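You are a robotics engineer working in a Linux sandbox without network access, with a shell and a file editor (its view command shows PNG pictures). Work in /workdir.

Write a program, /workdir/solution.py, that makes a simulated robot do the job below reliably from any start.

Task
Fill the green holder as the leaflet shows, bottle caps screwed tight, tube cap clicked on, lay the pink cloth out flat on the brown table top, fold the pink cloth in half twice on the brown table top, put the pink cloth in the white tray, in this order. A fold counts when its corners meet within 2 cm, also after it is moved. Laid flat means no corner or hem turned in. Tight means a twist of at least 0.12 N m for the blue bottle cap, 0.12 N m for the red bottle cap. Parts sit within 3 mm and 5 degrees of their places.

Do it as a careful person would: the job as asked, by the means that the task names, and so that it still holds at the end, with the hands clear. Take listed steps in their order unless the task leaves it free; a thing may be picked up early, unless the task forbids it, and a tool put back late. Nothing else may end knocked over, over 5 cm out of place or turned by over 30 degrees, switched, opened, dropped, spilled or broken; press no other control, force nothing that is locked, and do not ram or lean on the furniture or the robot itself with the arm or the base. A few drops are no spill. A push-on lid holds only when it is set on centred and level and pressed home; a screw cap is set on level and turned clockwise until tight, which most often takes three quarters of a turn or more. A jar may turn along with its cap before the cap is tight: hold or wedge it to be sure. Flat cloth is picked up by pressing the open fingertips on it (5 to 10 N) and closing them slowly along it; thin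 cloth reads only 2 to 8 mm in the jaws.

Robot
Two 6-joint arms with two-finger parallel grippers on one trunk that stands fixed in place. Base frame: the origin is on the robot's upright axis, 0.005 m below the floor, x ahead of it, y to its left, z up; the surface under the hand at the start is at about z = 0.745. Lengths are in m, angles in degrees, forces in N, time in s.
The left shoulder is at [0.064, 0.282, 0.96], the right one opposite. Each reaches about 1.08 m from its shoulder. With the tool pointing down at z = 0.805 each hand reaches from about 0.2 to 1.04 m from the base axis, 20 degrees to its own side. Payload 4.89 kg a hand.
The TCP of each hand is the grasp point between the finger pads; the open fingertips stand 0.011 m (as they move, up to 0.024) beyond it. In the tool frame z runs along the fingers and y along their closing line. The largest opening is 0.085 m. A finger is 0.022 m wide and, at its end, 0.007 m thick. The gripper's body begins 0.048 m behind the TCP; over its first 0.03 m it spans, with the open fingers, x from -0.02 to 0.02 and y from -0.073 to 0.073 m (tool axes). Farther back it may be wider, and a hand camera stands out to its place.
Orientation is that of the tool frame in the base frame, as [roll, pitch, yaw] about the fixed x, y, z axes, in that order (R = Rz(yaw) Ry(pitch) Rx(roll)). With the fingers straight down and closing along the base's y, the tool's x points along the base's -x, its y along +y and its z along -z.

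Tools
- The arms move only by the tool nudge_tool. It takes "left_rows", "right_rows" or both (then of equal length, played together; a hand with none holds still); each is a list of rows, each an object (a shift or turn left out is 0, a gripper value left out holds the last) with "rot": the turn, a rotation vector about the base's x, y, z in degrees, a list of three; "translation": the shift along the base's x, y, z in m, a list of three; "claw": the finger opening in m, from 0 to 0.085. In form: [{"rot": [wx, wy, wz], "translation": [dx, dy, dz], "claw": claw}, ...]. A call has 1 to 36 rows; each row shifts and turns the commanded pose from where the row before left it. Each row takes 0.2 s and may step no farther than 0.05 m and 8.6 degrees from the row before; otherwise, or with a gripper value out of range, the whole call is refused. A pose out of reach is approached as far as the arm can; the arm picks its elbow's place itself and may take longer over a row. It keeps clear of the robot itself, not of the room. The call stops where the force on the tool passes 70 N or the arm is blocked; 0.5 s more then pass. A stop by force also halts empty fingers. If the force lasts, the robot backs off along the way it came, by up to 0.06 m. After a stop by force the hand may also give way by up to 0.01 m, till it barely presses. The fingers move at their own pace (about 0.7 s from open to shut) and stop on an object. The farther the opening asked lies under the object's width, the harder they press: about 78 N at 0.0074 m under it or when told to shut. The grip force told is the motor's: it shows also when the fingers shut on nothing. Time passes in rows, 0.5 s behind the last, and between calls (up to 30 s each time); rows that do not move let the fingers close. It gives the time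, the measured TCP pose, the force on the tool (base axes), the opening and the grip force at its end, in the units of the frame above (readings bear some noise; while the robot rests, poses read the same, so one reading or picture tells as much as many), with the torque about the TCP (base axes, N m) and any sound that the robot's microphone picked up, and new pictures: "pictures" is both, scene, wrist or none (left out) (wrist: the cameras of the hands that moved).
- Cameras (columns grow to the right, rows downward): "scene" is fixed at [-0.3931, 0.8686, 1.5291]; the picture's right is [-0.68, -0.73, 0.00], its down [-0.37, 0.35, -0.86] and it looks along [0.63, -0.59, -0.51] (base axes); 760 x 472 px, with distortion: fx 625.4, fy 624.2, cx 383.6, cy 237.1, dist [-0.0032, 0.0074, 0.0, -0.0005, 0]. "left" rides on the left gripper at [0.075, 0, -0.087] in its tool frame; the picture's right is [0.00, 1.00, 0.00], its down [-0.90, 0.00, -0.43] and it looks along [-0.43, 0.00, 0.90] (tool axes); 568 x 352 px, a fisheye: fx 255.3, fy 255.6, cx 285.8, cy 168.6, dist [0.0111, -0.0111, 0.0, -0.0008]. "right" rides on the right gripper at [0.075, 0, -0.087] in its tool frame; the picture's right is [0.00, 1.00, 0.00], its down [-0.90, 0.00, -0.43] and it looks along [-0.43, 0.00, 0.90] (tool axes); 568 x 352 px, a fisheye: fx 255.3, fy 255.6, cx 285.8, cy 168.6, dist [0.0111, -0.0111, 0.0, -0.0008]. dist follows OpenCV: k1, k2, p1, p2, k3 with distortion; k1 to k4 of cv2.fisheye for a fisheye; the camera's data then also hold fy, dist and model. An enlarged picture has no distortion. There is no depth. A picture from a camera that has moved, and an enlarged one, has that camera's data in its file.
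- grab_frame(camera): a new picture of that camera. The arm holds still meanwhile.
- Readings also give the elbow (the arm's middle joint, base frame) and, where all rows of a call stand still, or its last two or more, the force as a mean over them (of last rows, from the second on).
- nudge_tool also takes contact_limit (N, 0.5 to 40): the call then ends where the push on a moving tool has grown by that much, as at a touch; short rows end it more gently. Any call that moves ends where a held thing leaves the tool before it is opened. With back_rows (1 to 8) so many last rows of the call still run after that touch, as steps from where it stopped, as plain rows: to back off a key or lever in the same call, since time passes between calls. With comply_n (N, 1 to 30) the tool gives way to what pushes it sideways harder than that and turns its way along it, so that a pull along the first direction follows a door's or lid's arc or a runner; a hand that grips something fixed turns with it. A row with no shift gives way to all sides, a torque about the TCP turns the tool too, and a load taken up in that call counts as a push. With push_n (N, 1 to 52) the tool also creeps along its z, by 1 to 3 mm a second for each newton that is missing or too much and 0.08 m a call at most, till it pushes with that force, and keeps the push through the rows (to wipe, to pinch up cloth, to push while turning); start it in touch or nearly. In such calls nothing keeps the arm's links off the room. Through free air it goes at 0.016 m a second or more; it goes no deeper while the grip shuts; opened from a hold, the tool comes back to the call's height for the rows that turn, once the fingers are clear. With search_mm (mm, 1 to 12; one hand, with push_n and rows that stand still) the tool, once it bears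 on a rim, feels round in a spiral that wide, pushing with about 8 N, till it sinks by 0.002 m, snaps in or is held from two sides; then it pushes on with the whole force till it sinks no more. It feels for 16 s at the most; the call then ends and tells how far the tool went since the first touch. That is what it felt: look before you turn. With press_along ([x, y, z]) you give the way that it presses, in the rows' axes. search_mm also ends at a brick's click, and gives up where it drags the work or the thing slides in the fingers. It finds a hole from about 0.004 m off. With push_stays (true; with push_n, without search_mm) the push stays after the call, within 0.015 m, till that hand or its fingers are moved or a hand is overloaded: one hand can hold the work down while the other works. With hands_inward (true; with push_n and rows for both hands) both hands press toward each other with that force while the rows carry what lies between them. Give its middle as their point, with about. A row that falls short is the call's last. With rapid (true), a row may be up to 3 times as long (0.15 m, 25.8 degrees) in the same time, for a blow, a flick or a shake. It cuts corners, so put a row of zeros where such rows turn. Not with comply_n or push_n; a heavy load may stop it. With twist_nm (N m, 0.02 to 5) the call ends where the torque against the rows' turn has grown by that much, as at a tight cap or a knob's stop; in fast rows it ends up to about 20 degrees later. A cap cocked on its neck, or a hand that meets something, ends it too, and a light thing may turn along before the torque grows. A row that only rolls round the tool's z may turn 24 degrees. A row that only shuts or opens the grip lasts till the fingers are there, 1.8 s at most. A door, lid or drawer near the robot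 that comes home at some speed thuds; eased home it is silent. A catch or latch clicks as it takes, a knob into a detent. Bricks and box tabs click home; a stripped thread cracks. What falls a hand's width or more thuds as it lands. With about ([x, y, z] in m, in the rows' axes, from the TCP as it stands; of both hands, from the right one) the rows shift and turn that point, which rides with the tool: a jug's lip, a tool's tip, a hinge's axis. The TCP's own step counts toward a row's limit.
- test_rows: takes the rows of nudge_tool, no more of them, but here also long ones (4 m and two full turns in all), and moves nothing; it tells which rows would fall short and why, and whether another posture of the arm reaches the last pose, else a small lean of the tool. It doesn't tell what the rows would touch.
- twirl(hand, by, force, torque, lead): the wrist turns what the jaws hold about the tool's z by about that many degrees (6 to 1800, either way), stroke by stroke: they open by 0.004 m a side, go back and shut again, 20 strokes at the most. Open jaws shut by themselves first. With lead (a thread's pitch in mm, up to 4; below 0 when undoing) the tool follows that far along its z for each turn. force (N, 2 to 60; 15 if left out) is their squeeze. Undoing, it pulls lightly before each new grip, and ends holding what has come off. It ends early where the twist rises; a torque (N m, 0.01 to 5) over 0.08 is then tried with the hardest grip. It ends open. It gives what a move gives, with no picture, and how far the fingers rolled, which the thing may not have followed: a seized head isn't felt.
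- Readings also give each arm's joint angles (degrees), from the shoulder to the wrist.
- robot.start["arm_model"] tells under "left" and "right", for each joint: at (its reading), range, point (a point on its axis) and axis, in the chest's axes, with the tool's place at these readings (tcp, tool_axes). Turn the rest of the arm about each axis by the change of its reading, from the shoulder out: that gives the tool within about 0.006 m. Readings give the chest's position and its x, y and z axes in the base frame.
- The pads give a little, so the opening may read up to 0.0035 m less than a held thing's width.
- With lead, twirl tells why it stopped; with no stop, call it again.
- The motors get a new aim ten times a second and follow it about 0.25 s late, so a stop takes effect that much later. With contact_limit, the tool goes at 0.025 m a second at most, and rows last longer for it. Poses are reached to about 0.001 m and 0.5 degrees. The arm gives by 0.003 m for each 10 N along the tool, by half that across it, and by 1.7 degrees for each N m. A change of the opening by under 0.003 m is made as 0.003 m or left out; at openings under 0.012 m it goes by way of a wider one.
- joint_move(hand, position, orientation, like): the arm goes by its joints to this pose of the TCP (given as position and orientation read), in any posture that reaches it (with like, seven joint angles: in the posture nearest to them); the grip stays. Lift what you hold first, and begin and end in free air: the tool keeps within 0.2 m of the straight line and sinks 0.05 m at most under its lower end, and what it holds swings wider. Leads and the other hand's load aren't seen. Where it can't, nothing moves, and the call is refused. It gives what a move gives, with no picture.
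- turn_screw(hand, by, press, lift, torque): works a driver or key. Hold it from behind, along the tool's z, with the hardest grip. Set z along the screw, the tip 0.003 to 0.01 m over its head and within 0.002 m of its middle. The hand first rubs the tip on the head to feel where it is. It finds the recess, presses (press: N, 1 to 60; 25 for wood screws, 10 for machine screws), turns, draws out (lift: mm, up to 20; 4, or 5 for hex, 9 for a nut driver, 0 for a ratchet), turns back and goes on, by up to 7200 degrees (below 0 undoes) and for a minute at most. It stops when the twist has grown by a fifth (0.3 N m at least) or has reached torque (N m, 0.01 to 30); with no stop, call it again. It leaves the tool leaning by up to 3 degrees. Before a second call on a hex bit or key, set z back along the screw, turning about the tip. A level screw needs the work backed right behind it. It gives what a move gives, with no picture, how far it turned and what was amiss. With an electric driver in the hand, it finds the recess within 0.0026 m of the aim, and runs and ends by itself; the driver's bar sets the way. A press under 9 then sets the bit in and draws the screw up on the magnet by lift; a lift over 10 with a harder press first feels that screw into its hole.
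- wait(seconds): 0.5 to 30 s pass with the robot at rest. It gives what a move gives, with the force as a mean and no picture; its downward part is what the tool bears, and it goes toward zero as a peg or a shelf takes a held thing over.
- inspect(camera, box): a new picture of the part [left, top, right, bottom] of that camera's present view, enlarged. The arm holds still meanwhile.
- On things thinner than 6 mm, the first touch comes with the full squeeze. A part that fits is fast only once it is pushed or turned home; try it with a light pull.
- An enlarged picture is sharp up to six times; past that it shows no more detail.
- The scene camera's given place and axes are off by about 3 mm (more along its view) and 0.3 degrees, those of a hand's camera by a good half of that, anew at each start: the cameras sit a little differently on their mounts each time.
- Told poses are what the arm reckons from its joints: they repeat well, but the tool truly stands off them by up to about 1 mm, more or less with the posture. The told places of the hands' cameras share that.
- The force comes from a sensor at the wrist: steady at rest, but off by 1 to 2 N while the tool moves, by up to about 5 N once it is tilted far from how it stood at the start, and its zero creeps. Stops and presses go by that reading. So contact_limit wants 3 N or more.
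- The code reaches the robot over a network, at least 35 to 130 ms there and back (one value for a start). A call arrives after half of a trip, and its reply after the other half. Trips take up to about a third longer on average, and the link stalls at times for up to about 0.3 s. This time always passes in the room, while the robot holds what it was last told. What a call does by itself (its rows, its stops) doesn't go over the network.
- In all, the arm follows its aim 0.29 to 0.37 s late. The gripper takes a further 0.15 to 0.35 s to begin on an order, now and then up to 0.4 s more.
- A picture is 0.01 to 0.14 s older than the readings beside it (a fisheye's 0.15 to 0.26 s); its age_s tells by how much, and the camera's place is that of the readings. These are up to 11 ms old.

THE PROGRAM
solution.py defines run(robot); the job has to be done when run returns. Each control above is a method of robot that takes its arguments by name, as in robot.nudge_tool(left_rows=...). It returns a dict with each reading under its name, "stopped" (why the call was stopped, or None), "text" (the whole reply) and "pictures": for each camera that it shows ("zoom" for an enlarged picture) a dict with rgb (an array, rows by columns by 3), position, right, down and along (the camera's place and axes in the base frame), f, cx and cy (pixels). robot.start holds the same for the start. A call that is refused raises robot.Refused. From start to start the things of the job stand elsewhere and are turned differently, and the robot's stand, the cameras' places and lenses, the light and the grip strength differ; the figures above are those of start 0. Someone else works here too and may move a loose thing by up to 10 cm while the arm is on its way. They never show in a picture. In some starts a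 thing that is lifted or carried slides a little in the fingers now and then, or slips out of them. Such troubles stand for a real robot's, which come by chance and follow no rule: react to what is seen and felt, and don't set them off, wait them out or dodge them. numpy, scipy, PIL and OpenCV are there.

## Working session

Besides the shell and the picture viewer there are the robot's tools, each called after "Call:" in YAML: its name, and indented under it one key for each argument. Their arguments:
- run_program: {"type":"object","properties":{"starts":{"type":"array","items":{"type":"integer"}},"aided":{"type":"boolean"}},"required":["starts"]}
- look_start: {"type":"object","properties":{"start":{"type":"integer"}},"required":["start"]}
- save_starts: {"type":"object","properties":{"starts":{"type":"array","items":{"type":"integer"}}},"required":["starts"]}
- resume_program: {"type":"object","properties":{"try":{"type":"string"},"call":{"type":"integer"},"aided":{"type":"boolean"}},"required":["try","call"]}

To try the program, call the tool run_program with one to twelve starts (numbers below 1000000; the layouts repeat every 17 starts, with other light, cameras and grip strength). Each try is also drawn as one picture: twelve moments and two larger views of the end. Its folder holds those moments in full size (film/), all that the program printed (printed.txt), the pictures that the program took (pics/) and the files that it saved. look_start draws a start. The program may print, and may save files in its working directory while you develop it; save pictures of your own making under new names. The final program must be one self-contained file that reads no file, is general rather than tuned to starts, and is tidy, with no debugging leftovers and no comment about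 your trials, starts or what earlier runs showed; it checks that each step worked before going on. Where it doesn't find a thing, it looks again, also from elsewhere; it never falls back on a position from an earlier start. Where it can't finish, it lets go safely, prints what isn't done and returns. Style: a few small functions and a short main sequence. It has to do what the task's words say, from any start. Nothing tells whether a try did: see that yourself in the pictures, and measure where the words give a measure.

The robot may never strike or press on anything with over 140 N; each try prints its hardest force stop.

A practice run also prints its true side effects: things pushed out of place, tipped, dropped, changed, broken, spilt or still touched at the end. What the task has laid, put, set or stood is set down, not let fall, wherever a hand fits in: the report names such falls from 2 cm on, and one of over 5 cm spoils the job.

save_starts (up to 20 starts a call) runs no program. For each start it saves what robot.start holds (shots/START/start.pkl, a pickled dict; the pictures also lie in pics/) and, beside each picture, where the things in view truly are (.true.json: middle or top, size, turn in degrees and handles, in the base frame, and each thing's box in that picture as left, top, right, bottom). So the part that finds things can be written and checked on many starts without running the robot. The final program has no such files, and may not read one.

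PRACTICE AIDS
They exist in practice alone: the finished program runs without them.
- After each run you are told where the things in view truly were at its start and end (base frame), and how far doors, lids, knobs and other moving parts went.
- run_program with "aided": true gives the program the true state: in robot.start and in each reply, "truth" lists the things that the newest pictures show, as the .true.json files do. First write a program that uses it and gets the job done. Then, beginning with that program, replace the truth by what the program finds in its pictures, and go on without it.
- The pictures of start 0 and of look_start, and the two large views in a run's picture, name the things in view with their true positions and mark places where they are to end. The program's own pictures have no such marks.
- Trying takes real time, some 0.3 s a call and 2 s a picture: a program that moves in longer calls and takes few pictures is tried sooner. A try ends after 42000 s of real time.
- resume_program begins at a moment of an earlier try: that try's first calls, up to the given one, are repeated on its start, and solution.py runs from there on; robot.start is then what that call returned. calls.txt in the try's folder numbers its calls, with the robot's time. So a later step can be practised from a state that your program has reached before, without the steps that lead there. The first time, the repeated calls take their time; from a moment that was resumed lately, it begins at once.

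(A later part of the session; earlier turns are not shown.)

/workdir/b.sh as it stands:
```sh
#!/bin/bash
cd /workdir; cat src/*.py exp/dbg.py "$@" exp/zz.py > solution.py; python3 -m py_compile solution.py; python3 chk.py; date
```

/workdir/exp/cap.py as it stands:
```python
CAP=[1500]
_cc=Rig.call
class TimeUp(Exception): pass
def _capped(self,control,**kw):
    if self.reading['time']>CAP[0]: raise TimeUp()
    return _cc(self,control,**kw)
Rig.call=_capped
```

Call:
resume_program:
  try: "runs/047_start10"
  call: 224
  aided: true

```text
start 10: the program ran to its end; ended at 774 s after 89 calls; force stops 0; side effects: none; picture: runs/089_start10/film.png
truly, at the start (base frame, m): cleaner dropper bottle middle [0.646, 0.278, 0.777], turned -122.0 degrees; anti-static dropper bottle middle [0.571, 0.332, 0.777], turned -171.0 degrees; yellow dusting brush middle [0.522, 0.293, 0.744], turned 90.0 degrees; purple swab tube middle [0.527, 0.206, 0.773], turned 81.0 degrees; orange dust blower middle [0.648, -0.017, 0.783], turned -34.0 degrees; teal polishing block middle [0.588, 0.444, 0.763], turned 143.0 degrees; blue bottle cap middle [0.576, 0.174, 0.748], turned -175.0 degrees; red bottle cap middle [0.555, 0.037, 0.748], turned -148.0 degrees; white tube cap middle [0.656, 0.124, 0.745], turned 1.0 degrees; pink cloth middle [0.658, -0.137, 0.753], its own corners [[0.667, -0.08, 0.738], [0.727, -0.158, 0.738], [0.715, -0.253, 0.738], [0.602, -0.123, 0.742]], 29% lying open; brown table top top [0.774, -0.081, 0.737], turned -93.0 degrees; tray top [0.607, -0.403, 0.741], turned -93.0 degrees; white tray middle [0.607, -0.403, 0.747], turned -93.0 degrees; wiping kit leaflet middle [0.914, 0.103, 0.869], turned -92.0 degrees
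truly, at the end (base frame, m): cleaner dropper bottle middle [0.734, 0.335, 0.781], turned -91.0 degrees; anti-static dropper bottle middle [0.732, 0.289, 0.781], turned -92.0 degrees; yellow dusting brush middle [0.73, 0.255, 0.798], turned 103.0 degrees; purple swab tube middle [0.729, 0.225, 0.777], turned 21.0 degrees; orange dust blower middle [0.727, 0.183, 0.787], turned -68.0 degrees; teal polishing block middle [0.724, 0.136, 0.767], turned 87.0 degrees; blue bottle cap middle [0.734, 0.335, 0.815], turned -70.0 degrees; red bottle cap middle [0.732, 0.289, 0.815], turned -32.0 degrees; white tube cap middle [0.729, 0.225, 0.811], turned -61.0 degrees; pink cloth middle [0.606, -0.393, 0.745], its own corners [[0.538, -0.323, 0.745], [0.538, -0.321, 0.748], [0.542, -0.315, 0.743], [0.538, -0.319, 0.743]], 27% lying open; brown table top top [0.774, -0.081, 0.737], turned -93.0 degrees; tray top [0.61, -0.402, 0.741], turned -93.0 degrees; white tray middle [0.61, -0.402, 0.747], turned -93.0 degrees
```

```bash
cd /workdir; python3 cs.py '089*'; grep -A12 CRASH runs/089*/log.txt
```

```text
089_start10 [0.7722 KIT@0 0.93e4 STR 0.98e4 FLAT@13(skew -5) 0.49e2 
     @26 fold1 [[1,2,7],[2,-2,1]] near [-0.346   0.0957] box[0.2998 0.1516] 0.489 0.49e2 L41 w0.0023,0.0023 0.18e0 0.26e0 
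     @46 fold2 [[-2,1,-4],[0,5,-4],[1,-4,3],[0,-1,6]] max 12 [-0.3289  0.1   ] box[0.154 0.1562] 0.256 sb1.5 sb1.0 0.26e0 L37 slid11 w0.0039,0.0039 0.25e0 
     @87 tray [[-1,0,-2],[3,5,-2],[-1,-4,0],[-1,-2,3]] max 9 [-0.2211 -0.25  ] box[0.1533 0.1544] 0.251 sb0.0 sb1.0
```

```bash
cd /workdir; ./b.sh exp/k0.py exp/c0.py exp/h1.py exp/rel.py exp/cap.py
```

```text
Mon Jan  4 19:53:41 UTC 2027
```

Call:
run_program:
  starts: [136,137,139,140,142,144,145,148,149,150,151,152]
  aided: true

```text
start 136: the program ran to its end; ended at 952 s after 344 calls; force stops 0; side effects: none; picture: runs/090_start136/film.png
truly, at the start (base frame, m): cleaner dropper bottle middle [0.561, 0.352, 0.786], turned 115.0 degrees; anti-static dropper bottle middle [0.578, 0.288, 0.786], turned 144.0 degrees; yellow dusting brush middle [0.502, 0.246, 0.752], turned 94.0 degrees; purple swab tube middle [0.445, 0.389, 0.781], turned -179.0 degrees; orange dust blower middle [0.478, 0.055, 0.791], turned 39.0 degrees; teal polishing block middle [0.612, 0.113, 0.771], turned -70.0 degrees; blue bottle cap middle [0.64, 0.057, 0.757], turned 42.0 degrees; red bottle cap middle [0.622, 0.224, 0.757], turned -147.0 degrees; white tube cap middle [0.551, 0.164, 0.753], turned -112.0 degrees; pink cloth middle [0.674, -0.115, 0.762], its own corners [[0.675, -0.05, 0.746], [0.745, -0.127, 0.746], [0.755, -0.22, 0.746], [0.593, -0.125, 0.746]], 31% lying open; brown table top top [0.764, -0.073, 0.745], turned -85.0 degrees; tray top [0.644, -0.415, 0.749], turned -85.0 degrees; white tray middle [0.644, -0.415, 0.755], turned -85.0 degrees; wiping kit leaflet middle [0.933, 0.184, 0.878], turned -72.0 degrees
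truly, at the end (base frame, m): cleaner dropper bottle middle [0.668, 0.332, 0.79], turned 95.0 degrees; anti-static dropper bottle middle [0.672, 0.287, 0.79], turned 95.0 degrees; yellow dusting brush middle [0.676, 0.253, 0.807], turned 65.0 degrees; purple swab tube middle [0.678, 0.223, 0.785], turned 98.0 degrees; orange dust blower middle [0.682, 0.181, 0.795], turned 16.0 degrees; teal polishing block middle [0.685, 0.135, 0.775], turned -85.0 degrees; blue bottle cap middle [0.668, 0.332, 0.823], turned -13.0 degrees; red bottle cap middle [0.672, 0.287, 0.823], turned 128.0 degrees; white tube cap middle [0.678, 0.223, 0.819], turned -165.0 degrees; pink cloth middle [0.638, -0.411, 0.757], its own corners [[0.56, -0.347, 0.75], [0.629, -0.424, 0.75], [0.562, -0.344, 0.753], [0.56, -0.348, 0.752]], 25% lying open; brown table top top [0.764, -0.073, 0.745], turned -85.0 degrees; tray top [0.643, -0.415, 0.749], turned -85.0 degrees; white tray middle [0.643, -0.415, 0.755], turned -85.0 degrees

start 137: the program ran to its end; ended at 966 s after 381 calls; force stops 0; side effects: none; picture: runs/090_start137/film.png
truly, at the start (base frame, m): cleaner dropper bottle middle [0.771, 0.395, 0.785], turned 53.0 degrees; anti-static dropper bottle middle [0.764, 0.035, 0.785], turned 130.0 degrees; yellow dusting brush middle [0.66, 0.276, 0.752], turned 93.0 degrees; purple swab tube middle [0.85, 0.028, 0.781], turned 88.0 degrees; orange dust blower middle [0.682, -0.021, 0.791], turned 74.0 degrees; teal polishing block middle [0.735, 0.113, 0.771], turned -5.0 degrees; blue bottle cap middle [0.801, 0.093, 0.756], turned -146.0 degrees; red bottle cap middle [0.761, -0.029, 0.756], turned -161.0 degrees; white tube cap middle [0.759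, 0.241, 0.753], turned -67.0 degrees; pink cloth middle [0.83, -0.057, 0.762], its own corners [[0.853, 0.005, 0.746], [0.889, -0.086, 0.746], [0.856, -0.187, 0.746], [0.777, -0.02, 0.768]], 30% lying open; brown table top top [0.911, -0.059, 0.745], turned -88.0 degrees; tray top [0.773, -0.394, 0.749], turned -88.0 degrees; white tray middle [0.773, -0.394, 0.755], turned -88.0 degrees
truly, at the end (base frame, m): cleaner dropper bottle middle [0.837, 0.352, 0.789], turned 90.0 degrees; anti-static dropper bottle middle [0.839, 0.306, 0.789], turned 92.0 degrees; yellow dusting brush middle [0.84, 0.273, 0.806], turned 62.0 degrees; purple swab tube middle [0.841, 0.242, 0.785], turned -179.0 degrees; orange dust blower middle [0.843, 0.2, 0.795], turned 46.0 degrees; teal polishing block middle [0.844, 0.154, 0.775], turned 92.0 degrees; blue bottle cap middle [0.837, 0.352, 0.823], turned 76.0 degrees; red bottle cap middle [0.839, 0.306, 0.823], turned 135.0 degrees; white tube cap middle [0.841, 0.242, 0.819], turned -139.0 degrees; pink cloth middle [0.763, -0.378, 0.753], its own corners [[0.692, -0.311, 0.75], [0.691, -0.312, 0.756], [0.687, -0.32, 0.759], [0.688, -0.318, 0.755]], 26% lying open; brown table top top [0.911, -0.059, 0.745], turned -88.0 degrees; tray top [0.772, -0.393, 0.749], turned -88.0 degrees; white tray middle [0.772, -0.393, 0.755], turned -88.0 degrees
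Trying again: the red cap was not found
Trying again: the brush is no longer where it was

start 139: the program ran to its end; ended at 857 s after 355 calls; force stops 0; side effects: none; picture: runs/090_start139/film.png
truly, at the start (base frame, m): cleaner dropper bottle middle [0.531, 0.426, 0.776], turned -77.0 degrees; anti-static dropper bottle middle [0.576, 0.209, 0.776], turned 166.0 degrees; yellow dusting brush middle [0.51, 0.246, 0.743], turned 108.0 degrees; purple swab tube middle [0.587, 0.093, 0.772], turned 38.0 degrees; orange dust blower middle [0.507, -0.009, 0.782], turned -54.0 degrees; teal polishing block middle [0.456, 0.164, 0.762], turned -180.0 degrees; blue bottle cap middle [0.621, -0.009, 0.747], turned -100.0 degrees; red bottle cap middle [0.574, 0.507, 0.747], turned -122.0 degrees; white tube cap middle [0.539, 0.08, 0.744], turned 7.0 degrees; pink cloth middle [0.717, -0.079, 0.753], its own corners [[0.717, -0.016, 0.737], [0.78, -0.111, 0.746], [0.793, -0.164, 0.737], [0.651, -0.083, 0.737]], 26% lying open; brown table top top [0.783, -0.023, 0.736], turned -85.0 degrees; tray top [0.66, -0.364, 0.74], turned -85.0 degrees; white tray middle [0.66, -0.364, 0.746], turned -85.0 degrees; wiping kit leaflet middle [0.906, 0.167, 0.868], turned -84.0 degrees
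truly, at the end (base frame, m): cleaner dropper bottle middle [0.69, 0.384, 0.78], turned -86.0 degrees; anti-static dropper bottle middle [0.694, 0.338, 0.78], turned -85.0 degrees; yellow dusting brush middle [0.697, 0.305, 0.797], turned 64.0 degrees; purple swab tube middle [0.699, 0.274, 0.776], turned -14.0 degrees; orange dust blower middle [0.702, 0.232, 0.786], turned -79.0 degrees; teal polishing block middle [0.705, 0.186, 0.766], turned -85.0 degrees; blue bottle cap middle [0.69, 0.384, 0.814], turned 25.0 degrees; red bottle cap middle [0.694, 0.338, 0.814], turned -56.0 degrees; white tube cap middle [0.699, 0.274, 0.81], turned -48.0 degrees; pink cloth middle [0.659, -0.35, 0.744], its own corners [[0.587, -0.291, 0.755], [0.584, -0.291, 0.759], [0.586, -0.289, 0.741], [0.579, -0.302, 0.749]], 25% lying open; brown table top top [0.783, -0.023, 0.736], turned -85.0 degrees; tray top [0.664, -0.361, 0.74], turned -85.0 degrees; white tray middle [0.664, -0.361, 0.746], turned -85.0 degrees
Trying again: the hand was stopped on its way: stopped in row 5 (left hand): the held thing left the tool; the commanded pose is now the measured one

start 140: the program ran to its end; ended at 786 s after 318 calls; force stops 0; side effects: none; picture: runs/090_start140/film.png
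truly, at the start (base frame, m): cleaner dropper bottle middle [0.679, 0.454, 0.781], turned -79.0 degrees; anti-static dropper bottle middle [0.707, 0.061, 0.781], turned -43.0 degrees; yellow dusting brush middle [0.598, 0.411, 0.747], turned 85.0 degrees; purple swab tube middle [0.702, 0.197, 0.776], turned -23.0 degrees; orange dust blower middle [0.564, 0.171, 0.786], turned -131.0 degrees; teal polishing block middle [0.58, 0.282, 0.766], turned -173.0 degrees; blue bottle cap middle [0.63, 0.277, 0.752], turned -25.0 degrees; red bottle cap middle [0.529, 0.432, 0.752], turned 18.0 degrees; white tube cap middle [0.661, 0.508, 0.748], turned -117.0 degrees; pink cloth middle [0.854, 0.024, 0.756], its own corners [[0.846, 0.093, 0.741], [0.914, 0.021, 0.741], [0.939, -0.08, 0.741], [0.778, 0.029, 0.741]], 31% lying open; brown table top top [0.858, 0.049, 0.74], turned -86.0 degrees; tray top [0.732, -0.291, 0.744], turned -86.0 degrees; white tray middle [0.732, -0.291, 0.75], turned -86.0 degrees; wiping kit leaflet middle [1.0, 0.264, 0.873], turned -74.0 degrees
truly, at the end (base frame, m): cleaner dropper bottle middle [0.768, 0.457, 0.785], turned -85.0 degrees; anti-static dropper bottle middle [0.772, 0.411, 0.785], turned 94.0 degrees; yellow dusting brush middle [0.774, 0.378, 0.802], turned 49.0 degrees; purple swab tube middle [0.776, 0.347, 0.78], turned -93.0 degrees; orange dust blower middle [0.78, 0.305, 0.79], turned -172.0 degrees; teal polishing block middle [0.783, 0.258, 0.77], turned -86.0 degrees; blue bottle cap middle [0.768, 0.457, 0.818], turned 68.0 degrees; red bottle cap middle [0.772, 0.411, 0.818], turned 96.0 degrees; white tube cap middle [0.776, 0.347, 0.814], turned 144.0 degrees; pink cloth middle [0.73, -0.278, 0.749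], its own corners [[0.655, -0.213, 0.752], [0.657, -0.216, 0.753], [0.658, -0.214, 0.757], [0.656, -0.209, 0.745]], 27% lying open; brown table top top [0.858, 0.049, 0.74], turned -86.0 degrees; tray top [0.736, -0.289, 0.744], turned -86.0 degrees; white tray middle [0.736, -0.289, 0.75], turned -86.0 degrees

start 142: the program ran to its end; ended at 1026 s after 410 calls; force stops 0; side effects: none; picture: runs/090_start142/film.png
truly, at the start (base frame, m): cleaner dropper bottle middle [0.67, 0.203, 0.782], turned 97.0 degrees; anti-static dropper bottle middle [0.816, 0.439, 0.782], turned -89.0 degrees; yellow dusting brush middle [0.547, 0.352, 0.749], turned 97.0 degrees; purple swab tube middle [0.564, 0.139, 0.778], turned 50.0 degrees; orange dust blower middle [0.686, 0.34, 0.788], turned -91.0 degrees; teal polishing block middle [0.764, 0.09, 0.768], turned 157.0 degrees; blue bottle cap middle [0.662, 0.407, 0.753], turned 69.0 degrees; red bottle cap middle [0.668, 0.279, 0.753], turned 72.0 degrees; white tube cap middle [0.581, 0.185, 0.75], turned 121.0 degrees; pink cloth middle [0.791, -0.087, 0.758], its own corners [[0.814, -0.033, 0.742], [0.85, -0.124, 0.742], [0.829, -0.207, 0.742], [0.733, -0.062, 0.744]], 29% lying open; brown table top top [0.805, -0.058, 0.742], turned -96.0 degrees; tray top [0.62, -0.369, 0.746], turned -96.0 degrees; white tray middle [0.62, -0.369, 0.752], turned -96.0 degrees; wiping kit leaflet middle [0.976, 0.233, 0.874], turned -87.0 degrees
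truly, at the end (base frame, m): cleaner dropper bottle middle [0.791, 0.359, 0.786], turned -95.0 degrees; anti-static dropper bottle middle [0.786, 0.314, 0.786], turned -97.0 degrees; yellow dusting brush middle [0.783, 0.28, 0.803], turned 53.0 degrees; purple swab tube middle [0.779, 0.25, 0.782], turned -14.0 degrees; orange dust blower middle [0.774, 0.209, 0.792], turned -38.0 degrees; teal polishing block middle [0.768, 0.162, 0.772], turned 83.0 degrees; blue bottle cap middle [0.791, 0.359, 0.819], turned 134.0 degrees; red bottle cap middle [0.786, 0.314, 0.819], turned 130.0 degrees; white tube cap middle [0.779, 0.25, 0.816], turned 55.0 degrees; pink cloth middle [0.617, -0.356, 0.754], its own corners [[0.552, -0.287, 0.757], [0.564, -0.283, 0.754], [0.557, -0.278, 0.757], [0.553, -0.278, 0.751]], 26% lying open; brown table top top [0.805, -0.058, 0.742], turned -96.0 degrees; tray top [0.621, -0.369, 0.746], turned -96.0 degrees; white tray middle [0.621, -0.369, 0.752], turned -96.0 degrees
Trying again: the hand was stopped on its way: stopped in row 9 (left hand): the held thing left the tool; the commanded pose is now the measured one

start 144: the program ran to its end; ended at 812 s after 312 calls; force stops 0; side effects: none; picture: runs/090_start144/film.png
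truly, at the start (base frame, m): cleaner dropper bottle middle [0.732, 0.073, 0.774], turned -70.0 degrees; anti-static dropper bottle middle [0.767, 0.514, 0.774], turned -53.0 degrees; yellow dusting brush middle [0.629, 0.345, 0.74], turned 110.0 degrees; purple swab tube middle [0.772, 0.319, 0.769], turned 56.0 degrees; orange dust blower middle [0.867, 0.062, 0.779], turned -68.0 degrees; teal polishing block middle [0.673, 0.159, 0.759], turned 173.0 degrees; blue bottle cap middle [0.819, 0.449, 0.745], turned -14.0 degrees; red bottle cap middle [0.721, 0.384, 0.745], turned -108.0 degrees; white tube cap middle [0.751, 0.208, 0.741], turned 5.0 degrees; pink cloth middle [0.871, -0.082, 0.751], its own corners [[0.851, -0.016, 0.734], [0.937, -0.081, 0.738], [0.973, -0.179, 0.734], [0.787, -0.094, 0.734]], 32% lying open; tray top [0.821, -0.358, 0.737], turned -87.0 degrees; white tray middle [0.821, -0.358, 0.743], turned -87.0 degrees
truly, at the end (base frame, m): cleaner dropper bottle middle [0.871, 0.388, 0.778], turned 95.0 degrees; anti-static dropper bottle middle [0.874, 0.343, 0.778], turned 94.0 degrees; yellow dusting brush middle [0.875, 0.309, 0.795], turned 48.0 degrees; purple swab tube middle [0.877, 0.279, 0.773], turned -14.0 degrees; orange dust blower middle [0.879, 0.237, 0.783], turned -111.0 degrees; teal polishing block middle [0.882, 0.191, 0.763], turned 93.0 degrees; blue bottle cap middle [0.871, 0.388, 0.811], turned 80.0 degrees; red bottle cap middle [0.874, 0.343, 0.811], turned -16.0 degrees; white tube cap middle [0.877, 0.279, 0.807], turned -67.0 degrees; pink cloth middle [0.82, -0.349, 0.742], its own corners [[0.753, -0.281, 0.749], [0.748, -0.28, 0.74], [0.747, -0.279, 0.746], [0.752, -0.28, 0.747]], 26% lying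 open; brown table top top [0.953, -0.02, 0.733], turned -87.0 degrees; tray top [0.822, -0.358, 0.737], turned -87.0 degrees; white tray middle [0.822, -0.358, 0.743], turned -87.0 degrees
Trying again: the block is no longer where it was

start 145: the program ran to its end; ended at 1507 s after 596 calls; force stops 0; side effects: wk cloth is still touched; picture: runs/090_start145/film.png
truly, at the start (base frame, m): cleaner dropper bottle middle [0.747, 0.419, 0.78], turned -9.0 degrees; anti-static dropper bottle middle [0.708, -0.035, 0.78], turned -110.0 degrees; yellow dusting brush middle [0.616, 0.288, 0.747], turned 83.0 degrees; purple swab tube middle [0.669, 0.287, 0.776], turned -21.0 degrees; orange dust blower middle [0.718, 0.117, 0.786], turned 32.0 degrees; teal polishing block middle [0.606, 0.001, 0.766], turned 171.0 degrees; blue bottle cap middle [0.552, 0.187, 0.751], turned 135.0 degrees; red bottle cap middle [0.559, 0.089, 0.751], turned -127.0 degrees; white tube cap middle [0.567, 0.242, 0.748], turned 156.0 degrees; pink cloth middle [0.675, -0.144, 0.756], its own corners [[0.695, -0.084, 0.741], [0.73, -0.184, 0.743], [0.711, -0.27, 0.741], [0.617, -0.116, 0.741]], 30% lying open; brown table top top [0.806, -0.131, 0.74], turned -95.0 degrees; tray top [0.628, -0.446, 0.744], turned -95.0 degrees; white tray middle [0.628, -0.446, 0.75], turned -95.0 degrees
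truly, at the end (base frame, m): cleaner dropper bottle middle [0.784, 0.286, 0.784], turned 82.0 degrees; anti-static dropper bottle middle [0.779, 0.24, 0.784], turned 86.0 degrees; yellow dusting brush middle [0.776, 0.207, 0.801], turned 55.0 degrees; purple swab tube middle [0.774, 0.176, 0.78], turned -99.0 degrees; orange dust blower middle [0.77, 0.134, 0.79], turned -38.0 degrees; teal polishing block middle [0.766, 0.087, 0.77], turned -95.0 degrees; blue bottle cap middle [0.784, 0.286, 0.818], turned -124.0 degrees; red bottle cap middle [0.779, 0.24, 0.818], turned -17.0 degrees; white tube cap middle [0.774, 0.176, 0.814], turned 80.0 degrees; pink cloth middle [0.596, -0.085, 0.743], its own corners [[0.459, -0.009, 0.763], [0.735, -0.024, 0.747], [0.751, -0.035, 0.745], [0.465, -0.005, 0.745]], 46% lying open; brown table top top [0.806, -0.131, 0.74], turned -95.0 degrees; wiping kit leaflet middle [1.025, 0.099, 0.872], turned -101.0 degrees; white tray middle [0.628, -0.446, 0.75], turned -95.0 degrees
Trying again: not all layers of the cloth were caught
Trying again: not all layers of the cloth were caught
Trying again: not all layers of the cloth were caught

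start 148: the program ran to its end; ended at 843 s after 331 calls; force stops 0; side effects: none; picture: runs/090_start148/film.png
truly, at the start (base frame, m): cleaner dropper bottle middle [0.769, 0.109, 0.788], turned -34.0 degrees; anti-static dropper bottle middle [0.75, 0.439, 0.788], turned 174.0 degrees; yellow dusting brush middle [0.568, 0.337, 0.754], turned 75.0 degrees; purple swab tube middle [0.714, 0.111, 0.783], turned 170.0 degrees; orange dust blower middle [0.735, 0.334, 0.793], turned -18.0 degrees; teal polishing block middle [0.599, 0.222, 0.773], turned 3.0 degrees; blue bottle cap middle [0.736, 0.19, 0.759], turned 40.0 degrees; red bottle cap middle [0.656, 0.212, 0.759], turned 46.0 degrees; white tube cap middle [0.661, 0.285, 0.755], turned -150.0 degrees; pink cloth middle [0.787, -0.061, 0.762], its own corners [[0.78, 0.01, 0.748], [0.856, -0.033, 0.748], [0.888, -0.177, 0.748], [0.653, -0.083, 0.748]], 39% lying open; brown table top top [0.887, -0.047, 0.747], turned -87.0 degrees; tray top [0.754, -0.385, 0.751], turned -87.0 degrees; white tray middle [0.754, -0.385, 0.757], turned -87.0 degrees
truly, at the end (base frame, m): cleaner dropper bottle middle [0.805, 0.362, 0.792], turned 94.0 degrees; anti-static dropper bottle middle [0.807, 0.316, 0.792], turned 92.0 degrees; yellow dusting brush middle [0.81, 0.282, 0.809], turned 108.0 degrees; purple swab tube middle [0.811, 0.252, 0.787], turned 115.0 degrees; orange dust blower middle [0.813, 0.209, 0.797], turned -74.0 degrees; teal polishing block middle [0.815, 0.163, 0.777], turned 93.0 degrees; blue bottle cap middle [0.805, 0.362, 0.825], turned 141.0 degrees; red bottle cap middle [0.807, 0.316, 0.825], turned -38.0 degrees; white tube cap middle [0.811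, 0.252, 0.821], turned 138.0 degrees; pink cloth middle [0.754, -0.373, 0.756], its own corners [[0.682, -0.303, 0.755], [0.681, -0.308, 0.761], [0.681, -0.308, 0.76], [0.68, -0.306, 0.756]], 27% lying open; brown table top top [0.887, -0.047, 0.747], turned -87.0 degrees; tray top [0.758, -0.385, 0.751], turned -87.0 degrees; white tray middle [0.758, -0.385, 0.757], turned -87.0 degrees

start 149: the program ran to its end; ended at 1449 s after 584 calls; force stops 0; side effects: none; picture: runs/090_start149/film.png
truly, at the start (base frame, m): cleaner dropper bottle middle [0.604, 0.262, 0.789], turned -149.0 degrees; anti-static dropper bottle middle [0.671, 0.325, 0.789], turned -177.0 degrees; yellow dusting brush middle [0.598, 0.366, 0.756], turned 97.0 degrees; purple swab tube middle [0.551, 0.219, 0.785], turned 72.0 degrees; orange dust blower middle [0.752, 0.046, 0.795], turned 166.0 degrees; teal polishing block middle [0.63, 0.173, 0.775], turned 75.0 degrees; blue bottle cap middle [0.599, 0.01, 0.76], turned -170.0 degrees; red bottle cap middle [0.692, 0.416, 0.76], turned -81.0 degrees; white tube cap middle [0.687, 0.188, 0.757], turned -20.0 degrees; pink cloth middle [0.757, -0.096, 0.766], its own corners [[0.779, -0.035, 0.75], [0.811, -0.137, 0.753], [0.783, -0.221, 0.75], [0.697, -0.071, 0.75]], 27% lying open; brown table top top [0.813, -0.1, 0.749], turned -90.0 degrees; tray top [0.661, -0.429, 0.753], turned -90.0 degrees; white tray middle [0.661, -0.429, 0.759], turned -90.0 degrees
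truly, at the end (base frame, m): cleaner dropper bottle middle [0.756, 0.313, 0.793], turned -92.0 degrees; anti-static dropper bottle middle [0.755, 0.268, 0.793], turned 87.0 degrees; yellow dusting brush middle [0.756, 0.234, 0.81], turned 58.0 degrees; purple swab tube middle [0.755, 0.204, 0.789], turned 4.0 degrees; orange dust blower middle [0.754, 0.161, 0.799], turned 122.0 degrees; teal polishing block middle [0.754, 0.114, 0.779], turned 89.0 degrees; blue bottle cap middle [0.756, 0.313, 0.827], turned -48.0 degrees; red bottle cap middle [0.755, 0.268, 0.827], turned 174.0 degrees; white tube cap middle [0.755, 0.204, 0.823], turned -100.0 degrees; pink cloth middle [0.655, -0.426, 0.761], its own corners [[0.662, -0.448, 0.754], [0.601, -0.354, 0.754], [0.592, -0.349, 0.762], [0.582, -0.347, 0.754]], 24% lying open; brown table top top [0.813, -0.1, 0.749], turned -90.0 degrees; tray top [0.664, -0.429, 0.753], turned -90.0 degrees; white tray middle [0.664, -0.429, 0.759], turned -90.0 degrees
Trying again: not all layers of the cloth were caught

start 150: the program ran to its end; ended at 1501 s after 577 calls; force stops 0; side effects: none; picture: runs/090_start150/film.png
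truly, at the start (base frame, m): cleaner dropper bottle middle [0.619, 0.508, 0.786], turned 59.0 degrees; anti-static dropper bottle middle [0.697, 0.406, 0.786], turned 92.0 degrees; yellow dusting brush middle [0.568, 0.371, 0.753], turned 107.0 degrees; purple swab tube middle [0.497, 0.381, 0.782], turned 69.0 degrees; orange dust blower middle [0.684, 0.078, 0.792], turned 140.0 degrees; teal polishing block middle [0.511, 0.284, 0.772], turned 13.0 degrees; blue bottle cap middle [0.647, 0.384, 0.757], turned 97.0 degrees; red bottle cap middle [0.618, 0.139, 0.757], turned 165.0 degrees; white tube cap middle [0.55, 0.503, 0.754], turned -125.0 degrees; pink cloth middle [0.754, 0.008, 0.762], its own corners [[0.783, 0.059, 0.747], [0.782, -0.06, 0.75], [0.778, -0.106, 0.747], [0.695, 0.048, 0.748]], 27% lying open; brown table top top [0.858, 0.023, 0.746], turned -84.0 degrees; tray top [0.743, -0.321, 0.75], turned -84.0 degrees; white tray middle [0.743, -0.321, 0.756], turned -84.0 degrees
truly, at the end (base frame, m): cleaner dropper bottle middle [0.757, 0.427, 0.79], turned 94.0 degrees; anti-static dropper bottle middle [0.761, 0.381, 0.79], turned 97.0 degrees; yellow dusting brush middle [0.765, 0.348, 0.807], turned 65.0 degrees; purple swab tube middle [0.768, 0.318, 0.786], turned -14.0 degrees; orange dust blower middle [0.772, 0.275, 0.796], turned 101.0 degrees; teal polishing block middle [0.777, 0.23, 0.776], turned 96.0 degrees; blue bottle cap middle [0.757, 0.427, 0.824], turned -173.0 degrees; red bottle cap middle [0.761, 0.381, 0.824], turned -82.0 degrees; white tube cap middle [0.768, 0.318, 0.82], turned 139.0 degrees; pink cloth middle [0.661, -0.012, 0.751], its own corners [[0.753, 0.151, 0.754], [0.521, 0.082, 0.747], [0.543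, -0.171, 0.747], [0.814, -0.12, 0.772]], 78% lying open; brown table top top [0.858, 0.023, 0.746], turned -84.0 degrees; tray top [0.743, -0.321, 0.75], turned -84.0 degrees; white tray middle [0.743, -0.321, 0.756], turned -84.0 degrees
Trying again: the hands cannot get at the cloth
Trying again: the hands cannot get at the cloth
Trying again: the hands cannot get at the cloth
Trying again: the hands cannot get at the cloth
Trying again: the hands cannot get at the cloth
Trying again: the hands cannot get at the cloth
Trying again: the hands cannot get at the cloth
Trying again: the hands cannot get at the cloth
Trying again: the hands cannot get at the cloth
Trying again: the hands cannot get at the cloth

start 151: the program ran to its end; ended at 839 s after 327 calls; force stops 0; side effects: none; picture: runs/090_start151/film.png
truly, at the start (base frame, m): cleaner dropper bottle middle [0.697, 0.44, 0.783], turned -130.0 degrees; anti-static dropper bottle middle [0.637, 0.132, 0.783], turned 50.0 degrees; yellow dusting brush middle [0.542, 0.329, 0.749], turned 81.0 degrees; purple swab tube middle [0.717, 0.253, 0.778], turned -50.0 degrees; orange dust blower middle [0.624, 0.285, 0.788], turned -89.0 degrees; teal polishing block middle [0.563, 0.157, 0.768], turned -163.0 degrees; blue bottle cap middle [0.626, 0.462, 0.754], turned -39.0 degrees; red bottle cap middle [0.567, 0.082, 0.754], turned -19.0 degrees; white tube cap middle [0.554, 0.229, 0.75], turned 92.0 degrees; pink cloth middle [0.675, -0.071, 0.76], its own corners [[0.689, -0.005, 0.743], [0.734, -0.094, 0.743], [0.726, -0.2, 0.743], [0.613, -0.069, 0.743]], 31% lying open; brown table top top [0.803, -0.019, 0.742], turned -94.0 degrees; tray top [0.633, -0.339, 0.746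], turned -94.0 degrees; white tray middle [0.633, -0.339, 0.752], turned -94.0 degrees
truly, at the end (base frame, m): cleaner dropper bottle middle [0.77, 0.398, 0.787], turned -95.0 degrees; anti-static dropper bottle middle [0.767, 0.352, 0.787], turned 85.0 degrees; yellow dusting brush middle [0.765, 0.318, 0.804], turned 56.0 degrees; purple swab tube middle [0.763, 0.288, 0.782], turned 25.0 degrees; orange dust blower middle [0.76, 0.246, 0.792], turned -39.0 degrees; teal polishing block middle [0.757, 0.198, 0.772], turned -94.0 degrees; blue bottle cap middle [0.77, 0.398, 0.82], turned 27.0 degrees; red bottle cap middle [0.767, 0.352, 0.82], turned 98.0 degrees; white tube cap middle [0.763, 0.288, 0.816], turned -163.0 degrees; pink cloth middle [0.627, -0.324, 0.751], its own corners [[0.562, -0.252, 0.754], [0.562, -0.251, 0.755], [0.562, -0.25, 0.747], [0.555, -0.254, 0.747]], 26% lying open; brown table top top [0.803, -0.019, 0.742], turned -94.0 degrees; tray top [0.635, -0.338, 0.746], turned -93.0 degrees; white tray middle [0.635, -0.338, 0.752], turned -93.0 degrees
Trying again: the hand was stopped on its way: stopped in row 5 (left hand): the held thing left the tool; the commanded pose is now the measured one

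start 152: the program ran to its end; ended at 1501 s after 625 calls; force stops 0; side effects: wk cloth is still touched; picture: runs/090_start152/film.png
truly, at the start (base frame, m): cleaner dropper bottle middle [0.761, 0.275, 0.79], turned -137.0 degrees; anti-static dropper bottle middle [0.808, 0.044, 0.79], turned -107.0 degrees; yellow dusting brush middle [0.712, 0.451, 0.756], turned 66.0 degrees; purple swab tube middle [0.656, 0.341, 0.785], turned 130.0 degrees; orange dust blower middle [0.789, 0.5, 0.795], turned -82.0 degrees; teal polishing block middle [0.72, 0.061, 0.775], turned -55.0 degrees; blue bottle cap middle [0.621, 0.415, 0.761], turned 4.0 degrees; red bottle cap middle [0.658, 0.096, 0.761], turned -96.0 degrees; white tube cap middle [0.721, 0.144, 0.757], turned 35.0 degrees; pink cloth middle [0.875, -0.044, 0.767], its own corners [[0.882, 0.018, 0.75], [0.942, -0.072, 0.751], [0.945, -0.146, 0.75], [0.815, -0.04, 0.75]], 29% lying open; tray top [0.778, -0.353, 0.753], turned -88.0 degrees; white tray middle [0.778, -0.353, 0.759], turned -88.0 degrees
truly, at the end (base frame, m): cleaner dropper bottle middle [0.84, 0.392, 0.794], turned -89.0 degrees; anti-static dropper bottle middle [0.842, 0.347, 0.794], turned 92.0 degrees; yellow dusting brush middle [0.843, 0.313, 0.811], turned 62.0 degrees; purple swab tube middle [0.844, 0.282, 0.79], turned 59.0 degrees; orange dust blower middle [0.846, 0.24, 0.799], turned -154.0 degrees; teal polishing block middle [0.847, 0.194, 0.779], turned -88.0 degrees; blue bottle cap middle [0.84, 0.392, 0.827], turned 87.0 degrees; red bottle cap middle [0.842, 0.347, 0.827], turned 20.0 degrees; white tube cap middle [0.844, 0.282, 0.824], turned -20.0 degrees; pink cloth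 middle [0.712, -0.062, 0.754], its own corners [[0.809, -0.225, 0.772], [0.613, -0.164, 0.75], [0.601, 0.106, 0.754], [0.858, 0.055, 0.758]], 73% lying open; brown table top top [0.915, -0.018, 0.75], turned -88.0 degrees; tray top [0.778, -0.353, 0.753], turned -88.0 degrees; white tray middle [0.778, -0.353, 0.759], turned -88.0 degrees; wiping kit leaflet middle [1.116, 0.18, 0.882], turned -83.0 degrees
Trying again: not all layers of the cloth were caught
Trying again: not all layers of the cloth were caught
```

```bash
cd /workdir; python3 cs.py '090*'
```

```text
090_start136 [0.7623 KIT@167 0.31e0 SHAKE 0.37e0 0.48e2 0.68e1 EDGE 0.93e2 EDGE 0.92e4 STR 0.98e4 STR 0.97e4 STR 0.99e4 FLAT@265(skew 0) 0.50e2 
     @278 fold1 [[1,1,1],[-3,2,9]] near [-0.3489  0.0969] box[0.307 0.1543] 0.499 0.50e2 L42 w0.0022,0.0022 0.20e0 0.26e0 
     @298 fold2 [[-4,-1,-3],[-1,4,-1],[3,-3,0],[2,0,4]] max 9 [-0.342   0.0888] box[0.1541 0.157 ] 0.258 sb1.0 sb1.0 0.26e0 L42 slid21 w0.0032,0.0036 0.25e0 
     @339 tray [[-16,20,-1],[46,-62,-1],[-16,19,1],[-14,23,2]] max 104 [-0.2085 -0.2755] box[0.1524 0.1546] 0.249 sb0.5 sb2.0
090_start137 [0.9113 KIT@214 0.24e0 SHAKE 0.16e0 0.24e0 0.32e0 0.43e0 0.44e1 EDGE 0.89e4 STR 0.94e4 STR 0.95e4 FLAT@305(skew 2) 0.48e2 
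     @318 fold1 [[-4,-6,2],[-1,3,5]] near [-0.3491  0.0927] box[0.2988 0.1522] 0.483 0.48e2 L47 w0.002,0.002 0.17e0 0.25e0 
     @337 fold2 [[-1,2,-4],[-1,-2,0],[4,3,1],[-2,-4,2]] max 9 [-0.3385  0.0821] box[0.1535 0.1564] 0.253 sb2.0 sb5.5 0.25e0 L47 slid10 w0.0036,0.0032 0.25e0 
     @376 tray [[3,4,-5],[-2,-3,0],[2,3,1],[-3,-5,4]] max 14 [-0.2313 -0.2482] box[0.1541 0.1565] 0.253 sb0.0 sb4.5
090_start139 [0.7804 KIT@178 0.26e0 SHAKE 0.36e0 0.35e1 0.81e2 EDGE 0.91e4 EDGE 0.91e4 STR 0.95e4 STR 0.97e4 STR 0.99e4 FLAT@277(skew 1) 0.49e2 
     @290 fold1 [[-1,-2,6],[1,3,6]] near [-0.3495  0.097 ] box[0.3002 0.1525] 0.489 0.49e2 L41 w0.0024,0.0024 0.18e0 0.26e0 
     @309 fold2 [[-4,3,-4],[-5,-7,-1],[6,2,1],[2,2,5]] max 14 [-0.3224  0.1042] box[0.1552 0.155 ] 0.256 sb6.0 sb2.5 0.26e0 L37 slid15 w0.0048,0.0041 0.25e0 
     @350 tray [[2,4,-10],[-6,-8,-2],[3,2,4],[0,2,8]] max 18 [-0.2167 -0.2545] box[0.152 0.1547] 0.248 sb1.0 sb1.0
090_start140 [0.8559 KIT@167 0.33e0 SHAKE 0.38e0 0.57e2 0.85e3 EDGE 0.90e4 STR 0.95e4 STR 0.96e4 FLAT@242(skew 1) 0.49e2 
     @255 fold1 [[1,2,9],[-5,3,6]] near [-0.3496  0.0961] box[0.3018 0.151 ] 0.486 0.48e2 L47 w0.0023,0.0023 0.19e0 0.25e0 
     @274 fold2 [[-1,3,-7],[-2,1,-1],[1,-2,1],[1,-1,6]] max 14 [-0.3374  0.0955] box[0.1524 0.1559] 0.251 sb3.5 sb1.5 0.25e0 L47 slid11 w0.0039,0.0039 0.24e0 
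     @313 tray [[0,4,-7],[-1,0,0],[0,-3,1],[1,-1,5]] max 13 [-0.2172 -0.247 ] box[0.1502 0.1538] 0.244 sb0.5 sb1.5
090_start142 [0.8026 KIT@200 0.29e0 SHAKE 0.26e0 0.40e0 0.28e0 0.36e1 0.42e1 EDGE 0.55e2 EDGE 0.86e4 EDGE 0.89e4 STR 0.93e4 STR 0.96e4 FLAT@332(skew -2) 0.48e2 
     @345 fold1 [[-6,3,8],[-3,5,3]] near [-0.3469  0.0963] box[0.3024 0.1511] 0.483 0.48e2 L47 w0.0019,0.0025 0.19e0 0.25e0 
     @364 fold2 [[-5,2,-6],[8,0,-1],[-3,-5,3],[0,3,4]] max 14 [-0.3406  0.0829] box[0.1512 0.1583] 0.248 sb2.0 sb2.5 0.25e0 L42 slid13 w0.004,0.004 0.25e0 
     @405 tray [[-4,3,-4],[8,-1,-1],[-4,-6,2],[0,4,2]] max 13 [-0.2189 -0.2508] box[0.1507 0.1598] 0.248 sb3.5 sb5.5
090_start144 [0.9521 KIT@174 0.32e0 SHAKE 0.40e0 0.48e1 0.91e4 STR 0.98e4 FLAT@236(skew -3) 0.49e2 
     @249 fold1 [[1,-1,3],[-3,2,5]] near [-0.346   0.0952] box[0.3067 0.1512] 0.492 0.49e2 L47 w0.0021,0.0021 0.18e0 0.25e0 
     @268 fold2 [[-3,0,-5],[-3,1,0],[3,1,1],[4,-1,5]] max 12 [-0.34    0.0816] box[0.1539 0.1552] 0.254 sb7.0 sb6.0 0.26e0 L46 slid9 w0.0036,0.0036 0.26e0 
     @307 tray [[-2,0,-6],[-3,1,1],[2,0,2],[3,-1,4]] max 10 [-0.2161 -0.248 ] box[0.1546 0.1562] 0.255 sb3.0 sb4.0
090_start145 [0.8047 KIT@167 0.31e0 SHAKE 0.43e0 0.52e2 0.80e2 EDGE 0.92e4 STR 0.95e4 STR 0.98e4 STR 0.98e4 FLAT@257(skew -1) 0.50e2 
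     @270 fold1 [[-1,-1,2],[3,-2,0]] near [-0.3502  0.0961] box[0.3033 0.154 ] 0.499 0.50e2 L42 w0.0016,0.0021 0.50e2 L46 w0.0016,0.0021 0.50e2 L46 w0.0016,0.0021 !th were caught 0.51e2 EDGE 0.91e3 EDGE 0.89e4 STR 0.96e4 STR 0.97e4 FLAT@376(skew 2) 0.50e2 
     @389 fold1 [[-4,1,1],[-2,1,1]] near [-0.3498  0.0972] box[0.3061 0.154 ] 0.504 0.50e2 L47 w0.0016,0.0016 0.50e2 L46 w0.0016,0.0016 0.50e2 L46 w0.0016,0.0021 !th were caught 0.50e1 EDGE 0.54e2 SHAKE 0.30e0 0.43e0 0.57e1 EDGE 0.90e4 STR 0.95e4 STR 0.96e4 STR 0.98e4 FLAT@534(skew -6) 0.50e2 
     @547 fold1 [[1,-1,7],[-1,2,6]] near [-0.3482  0.0963] box[0.3049 0.1536] 0.5 0.50e2 L42 w0.0016,0.0021 0.50e2 L46 w0.0016,0.0021 0.50e2 L46 w0.0016,0.0021 !th were caught 0.50e2 EDGE FLAT@596(skew 19) CRASH
090_start148 [0.8850 KIT@167 0.40e0 SHAKE 0.34e1 0.44e0 0.70e1 EDGE 0.91e4 STR 0.97e4 STR 0.94e4 STR 0.99e4 FLAT@255(skew -2) 0.49e2 
     @268 fold1 [[2,0,6],[-2,-1,2]] near [-0.3486  0.0956] box[0.3019 0.1512] 0.489 0.49e2 L46 w0.0026,0.0019 0.19e0 0.25e0 
     @287 fold2 [[0,3,-3],[-1,1,-2],[1,-1,2],[1,-2,4]] max 9 [-0.3354  0.0962] box[0.1524 0.1574] 0.254 sb0.5 sb2.5 0.25e0 L47 slid10 w0.0035,0.0035 0.25e0 
     @326 tray [[1,3,-3],[-1,0,-2],[0,-2,2],[0,-2,3]] max 8 [-0.217  -0.2478] box[0.1497 0.1592] 0.251 sb0.0 sb0.5
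090_start149 [0.8129 KIT@169 0.27e0 SHAKE 0.28e0 0.45e1 0.89e4 STR 0.97e4 STR 0.95e4 STR 0.99e4 FLAT@245(skew -5) 0.50e2 
     @258 fold1 [[1,0,11],[-1,1,3]] near [-0.3518  0.097 ] box[0.3045 0.1537] 0.501 0.50e2 L47 w0.002,0.002 0.18e0 0.26e0 
     @277 fold2 [[-2,1,-5],[-8,-5,-2],[6,3,0],[3,2,6]] max 16 [-0.3266  0.0943] box[0.1569 0.1565] 0.257 sb0.0 sb4.0 0.26e0 L42 slid31 w0.0016,0.0036 0.25e0 L46 slid37 w0.0027,0.0032 0.26e0 L47 slid34 w0.0027,0.004 !th were caught 0.25e0 0.25e0 SHAKE 0.15e0 0.27e0 0.34e0 0.39e0 0.78e0 SHAKE 0.48e0 0.50e2 0.88e4 STR 0.93e4 STR 0.95e4 STR 0.98e4 FLAT@477(skew -7) 0.49e2 
     @490 fold1 [[0,3,5],[-1,2,2]] near [-0.3513  0.0975] box[0.3018 0.1537] 0.492 0.49e2 L46 slid297 w0.002,0.002 0.18e0 0.26e0 
     @510 fold2 [[-3,2,-3],[5,0,-2],[-5,-5,0],[4,2,4]] max 12 [-0.3241  0.1039] box[0.1544 0.1564] 0.255 sb9.0 sb5.5 0.25e0 L42 slid30 w0.0016,0.0032 0.25e0 L47 slid41 w0.0027,0.0032 0.26e0 L47 slid27 w0.0036,0.0036 0.23e0 
     @579 tray [[53,-73,-2],[-17,25,6],[-8,20,-2],[-27,27,-2]] max 129 [-0.2028 -0.274 ] box[0.1579 0.1546] 0.235 sb0.0 sb0.0
090_start150 [0.8573 KIT@171 0.27e0 SHAKE 0.29e0 0.28e1 0.33e0 SHAKE 0.21e0 0.28e0 0.32e1 0.39e0 0.26e0 SHAKE 0.35e0 0.52e0 0.60e2 EDGE 0.82e1 EDGE 0.81e0 SHAKE 0.31e0 0.30e0 0.50e0 SHAKE 0.30e0 0.46e1 0.89e2 EDGE !t at the cloth 0.89e2 STR 0.94e2 EDGE 0.88e2 STR 0.93e2 EDGE 0.79e1 EDGE !t at the cloth 0.79e1 EDGE !t at the cloth 0.79e1 EDGE !t at the cloth 0.79e1 EDGE !t at the cloth 0.79e1 EDGE !t at the cloth 0.79e1 EDGE !t at the cloth 0.79e1 EDGE !t at the cloth 0.79e1 EDGE !t at the cloth 0.79e1 EDGE !t at the cloth FLAT@577(skew 28) CRASH
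090_start151 [0.8024 KIT@178 0.31e0 SHAKE 0.46e0 0.45e1 0.83e2 EDGE 0.90e4 STR 0.98e4 FLAT@249(skew -5) 0.48e2 
     @262 fold1 [[0,3,1],[0,2,2]] near [-0.3493  0.0955] box[0.2994 0.1515] 0.485 0.48e2 L46 w0.002,0.002 0.20e0 0.25e0 
     @281 fold2 [[-3,2,-4],[-5,-3,-3],[5,-1,3],[3,2,4]] max 12 [-0.3307  0.1097] box[0.1545 0.1542] 0.254 sb0.5 sb1.0 0.26e0 L42 slid11 w0.004,0.0036 0.25e0 
     @322 tray [[2,2,-4],[-5,-3,-4],[2,0,3],[2,1,4]] max 11 [-0.2268 -0.2476] box[0.1531 0.1555] 0.253 sb8.0 sb0.0
090_start152 [0.9131 KIT@167 0.29e0 SHAKE 0.35e0 0.53e1 0.71e1 EDGE 0.90e4 STR 0.94e4 STR 0.94e4 STR 0.97e4 STR 0.97e4 STR 0.98e4 FLAT@276(skew -7) 0.48e2 
     @289 fold1 [[-1,2,6],[-4,-1,2]] near [-0.3494  0.0962] box[0.3003 0.151 ] 0.484 0.48e2 L46 w0.0017,0.0017 0.49e2 L46 w0.0017,0.0017 0.49e2 L46 w0.0017,0.002 !th were caught 0.49e1 EDGE 0.50e2 SHAKE 0.37e0 0.51e1 0.88e2 EDGE 0.87e3 EDGE 0.92e4 STR 0.95e4 STR 0.97e4 STR 0.96e4 STR 0.96e4 STR 0.98e4 FLAT@482(skew -5) 0.49e2 
     @495 fold1 [[-3,-2,1],[-8,3,12]] near [-0.3504  0.0963] box[0.3008 0.1529] 0.487 0.49e2 L46 w0.0017,0.0017 0.48e2 L46 w0.0017,0.002 0.49e2 L46 w0.0017,0.002 !th were caught 0.49e2 EDGE 0.52e2 SHAKE 0.27e0 0.37e0 0.36e0 0.44e2 0.78e2 EDGE FLAT@625(skew 59) CRASH
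```

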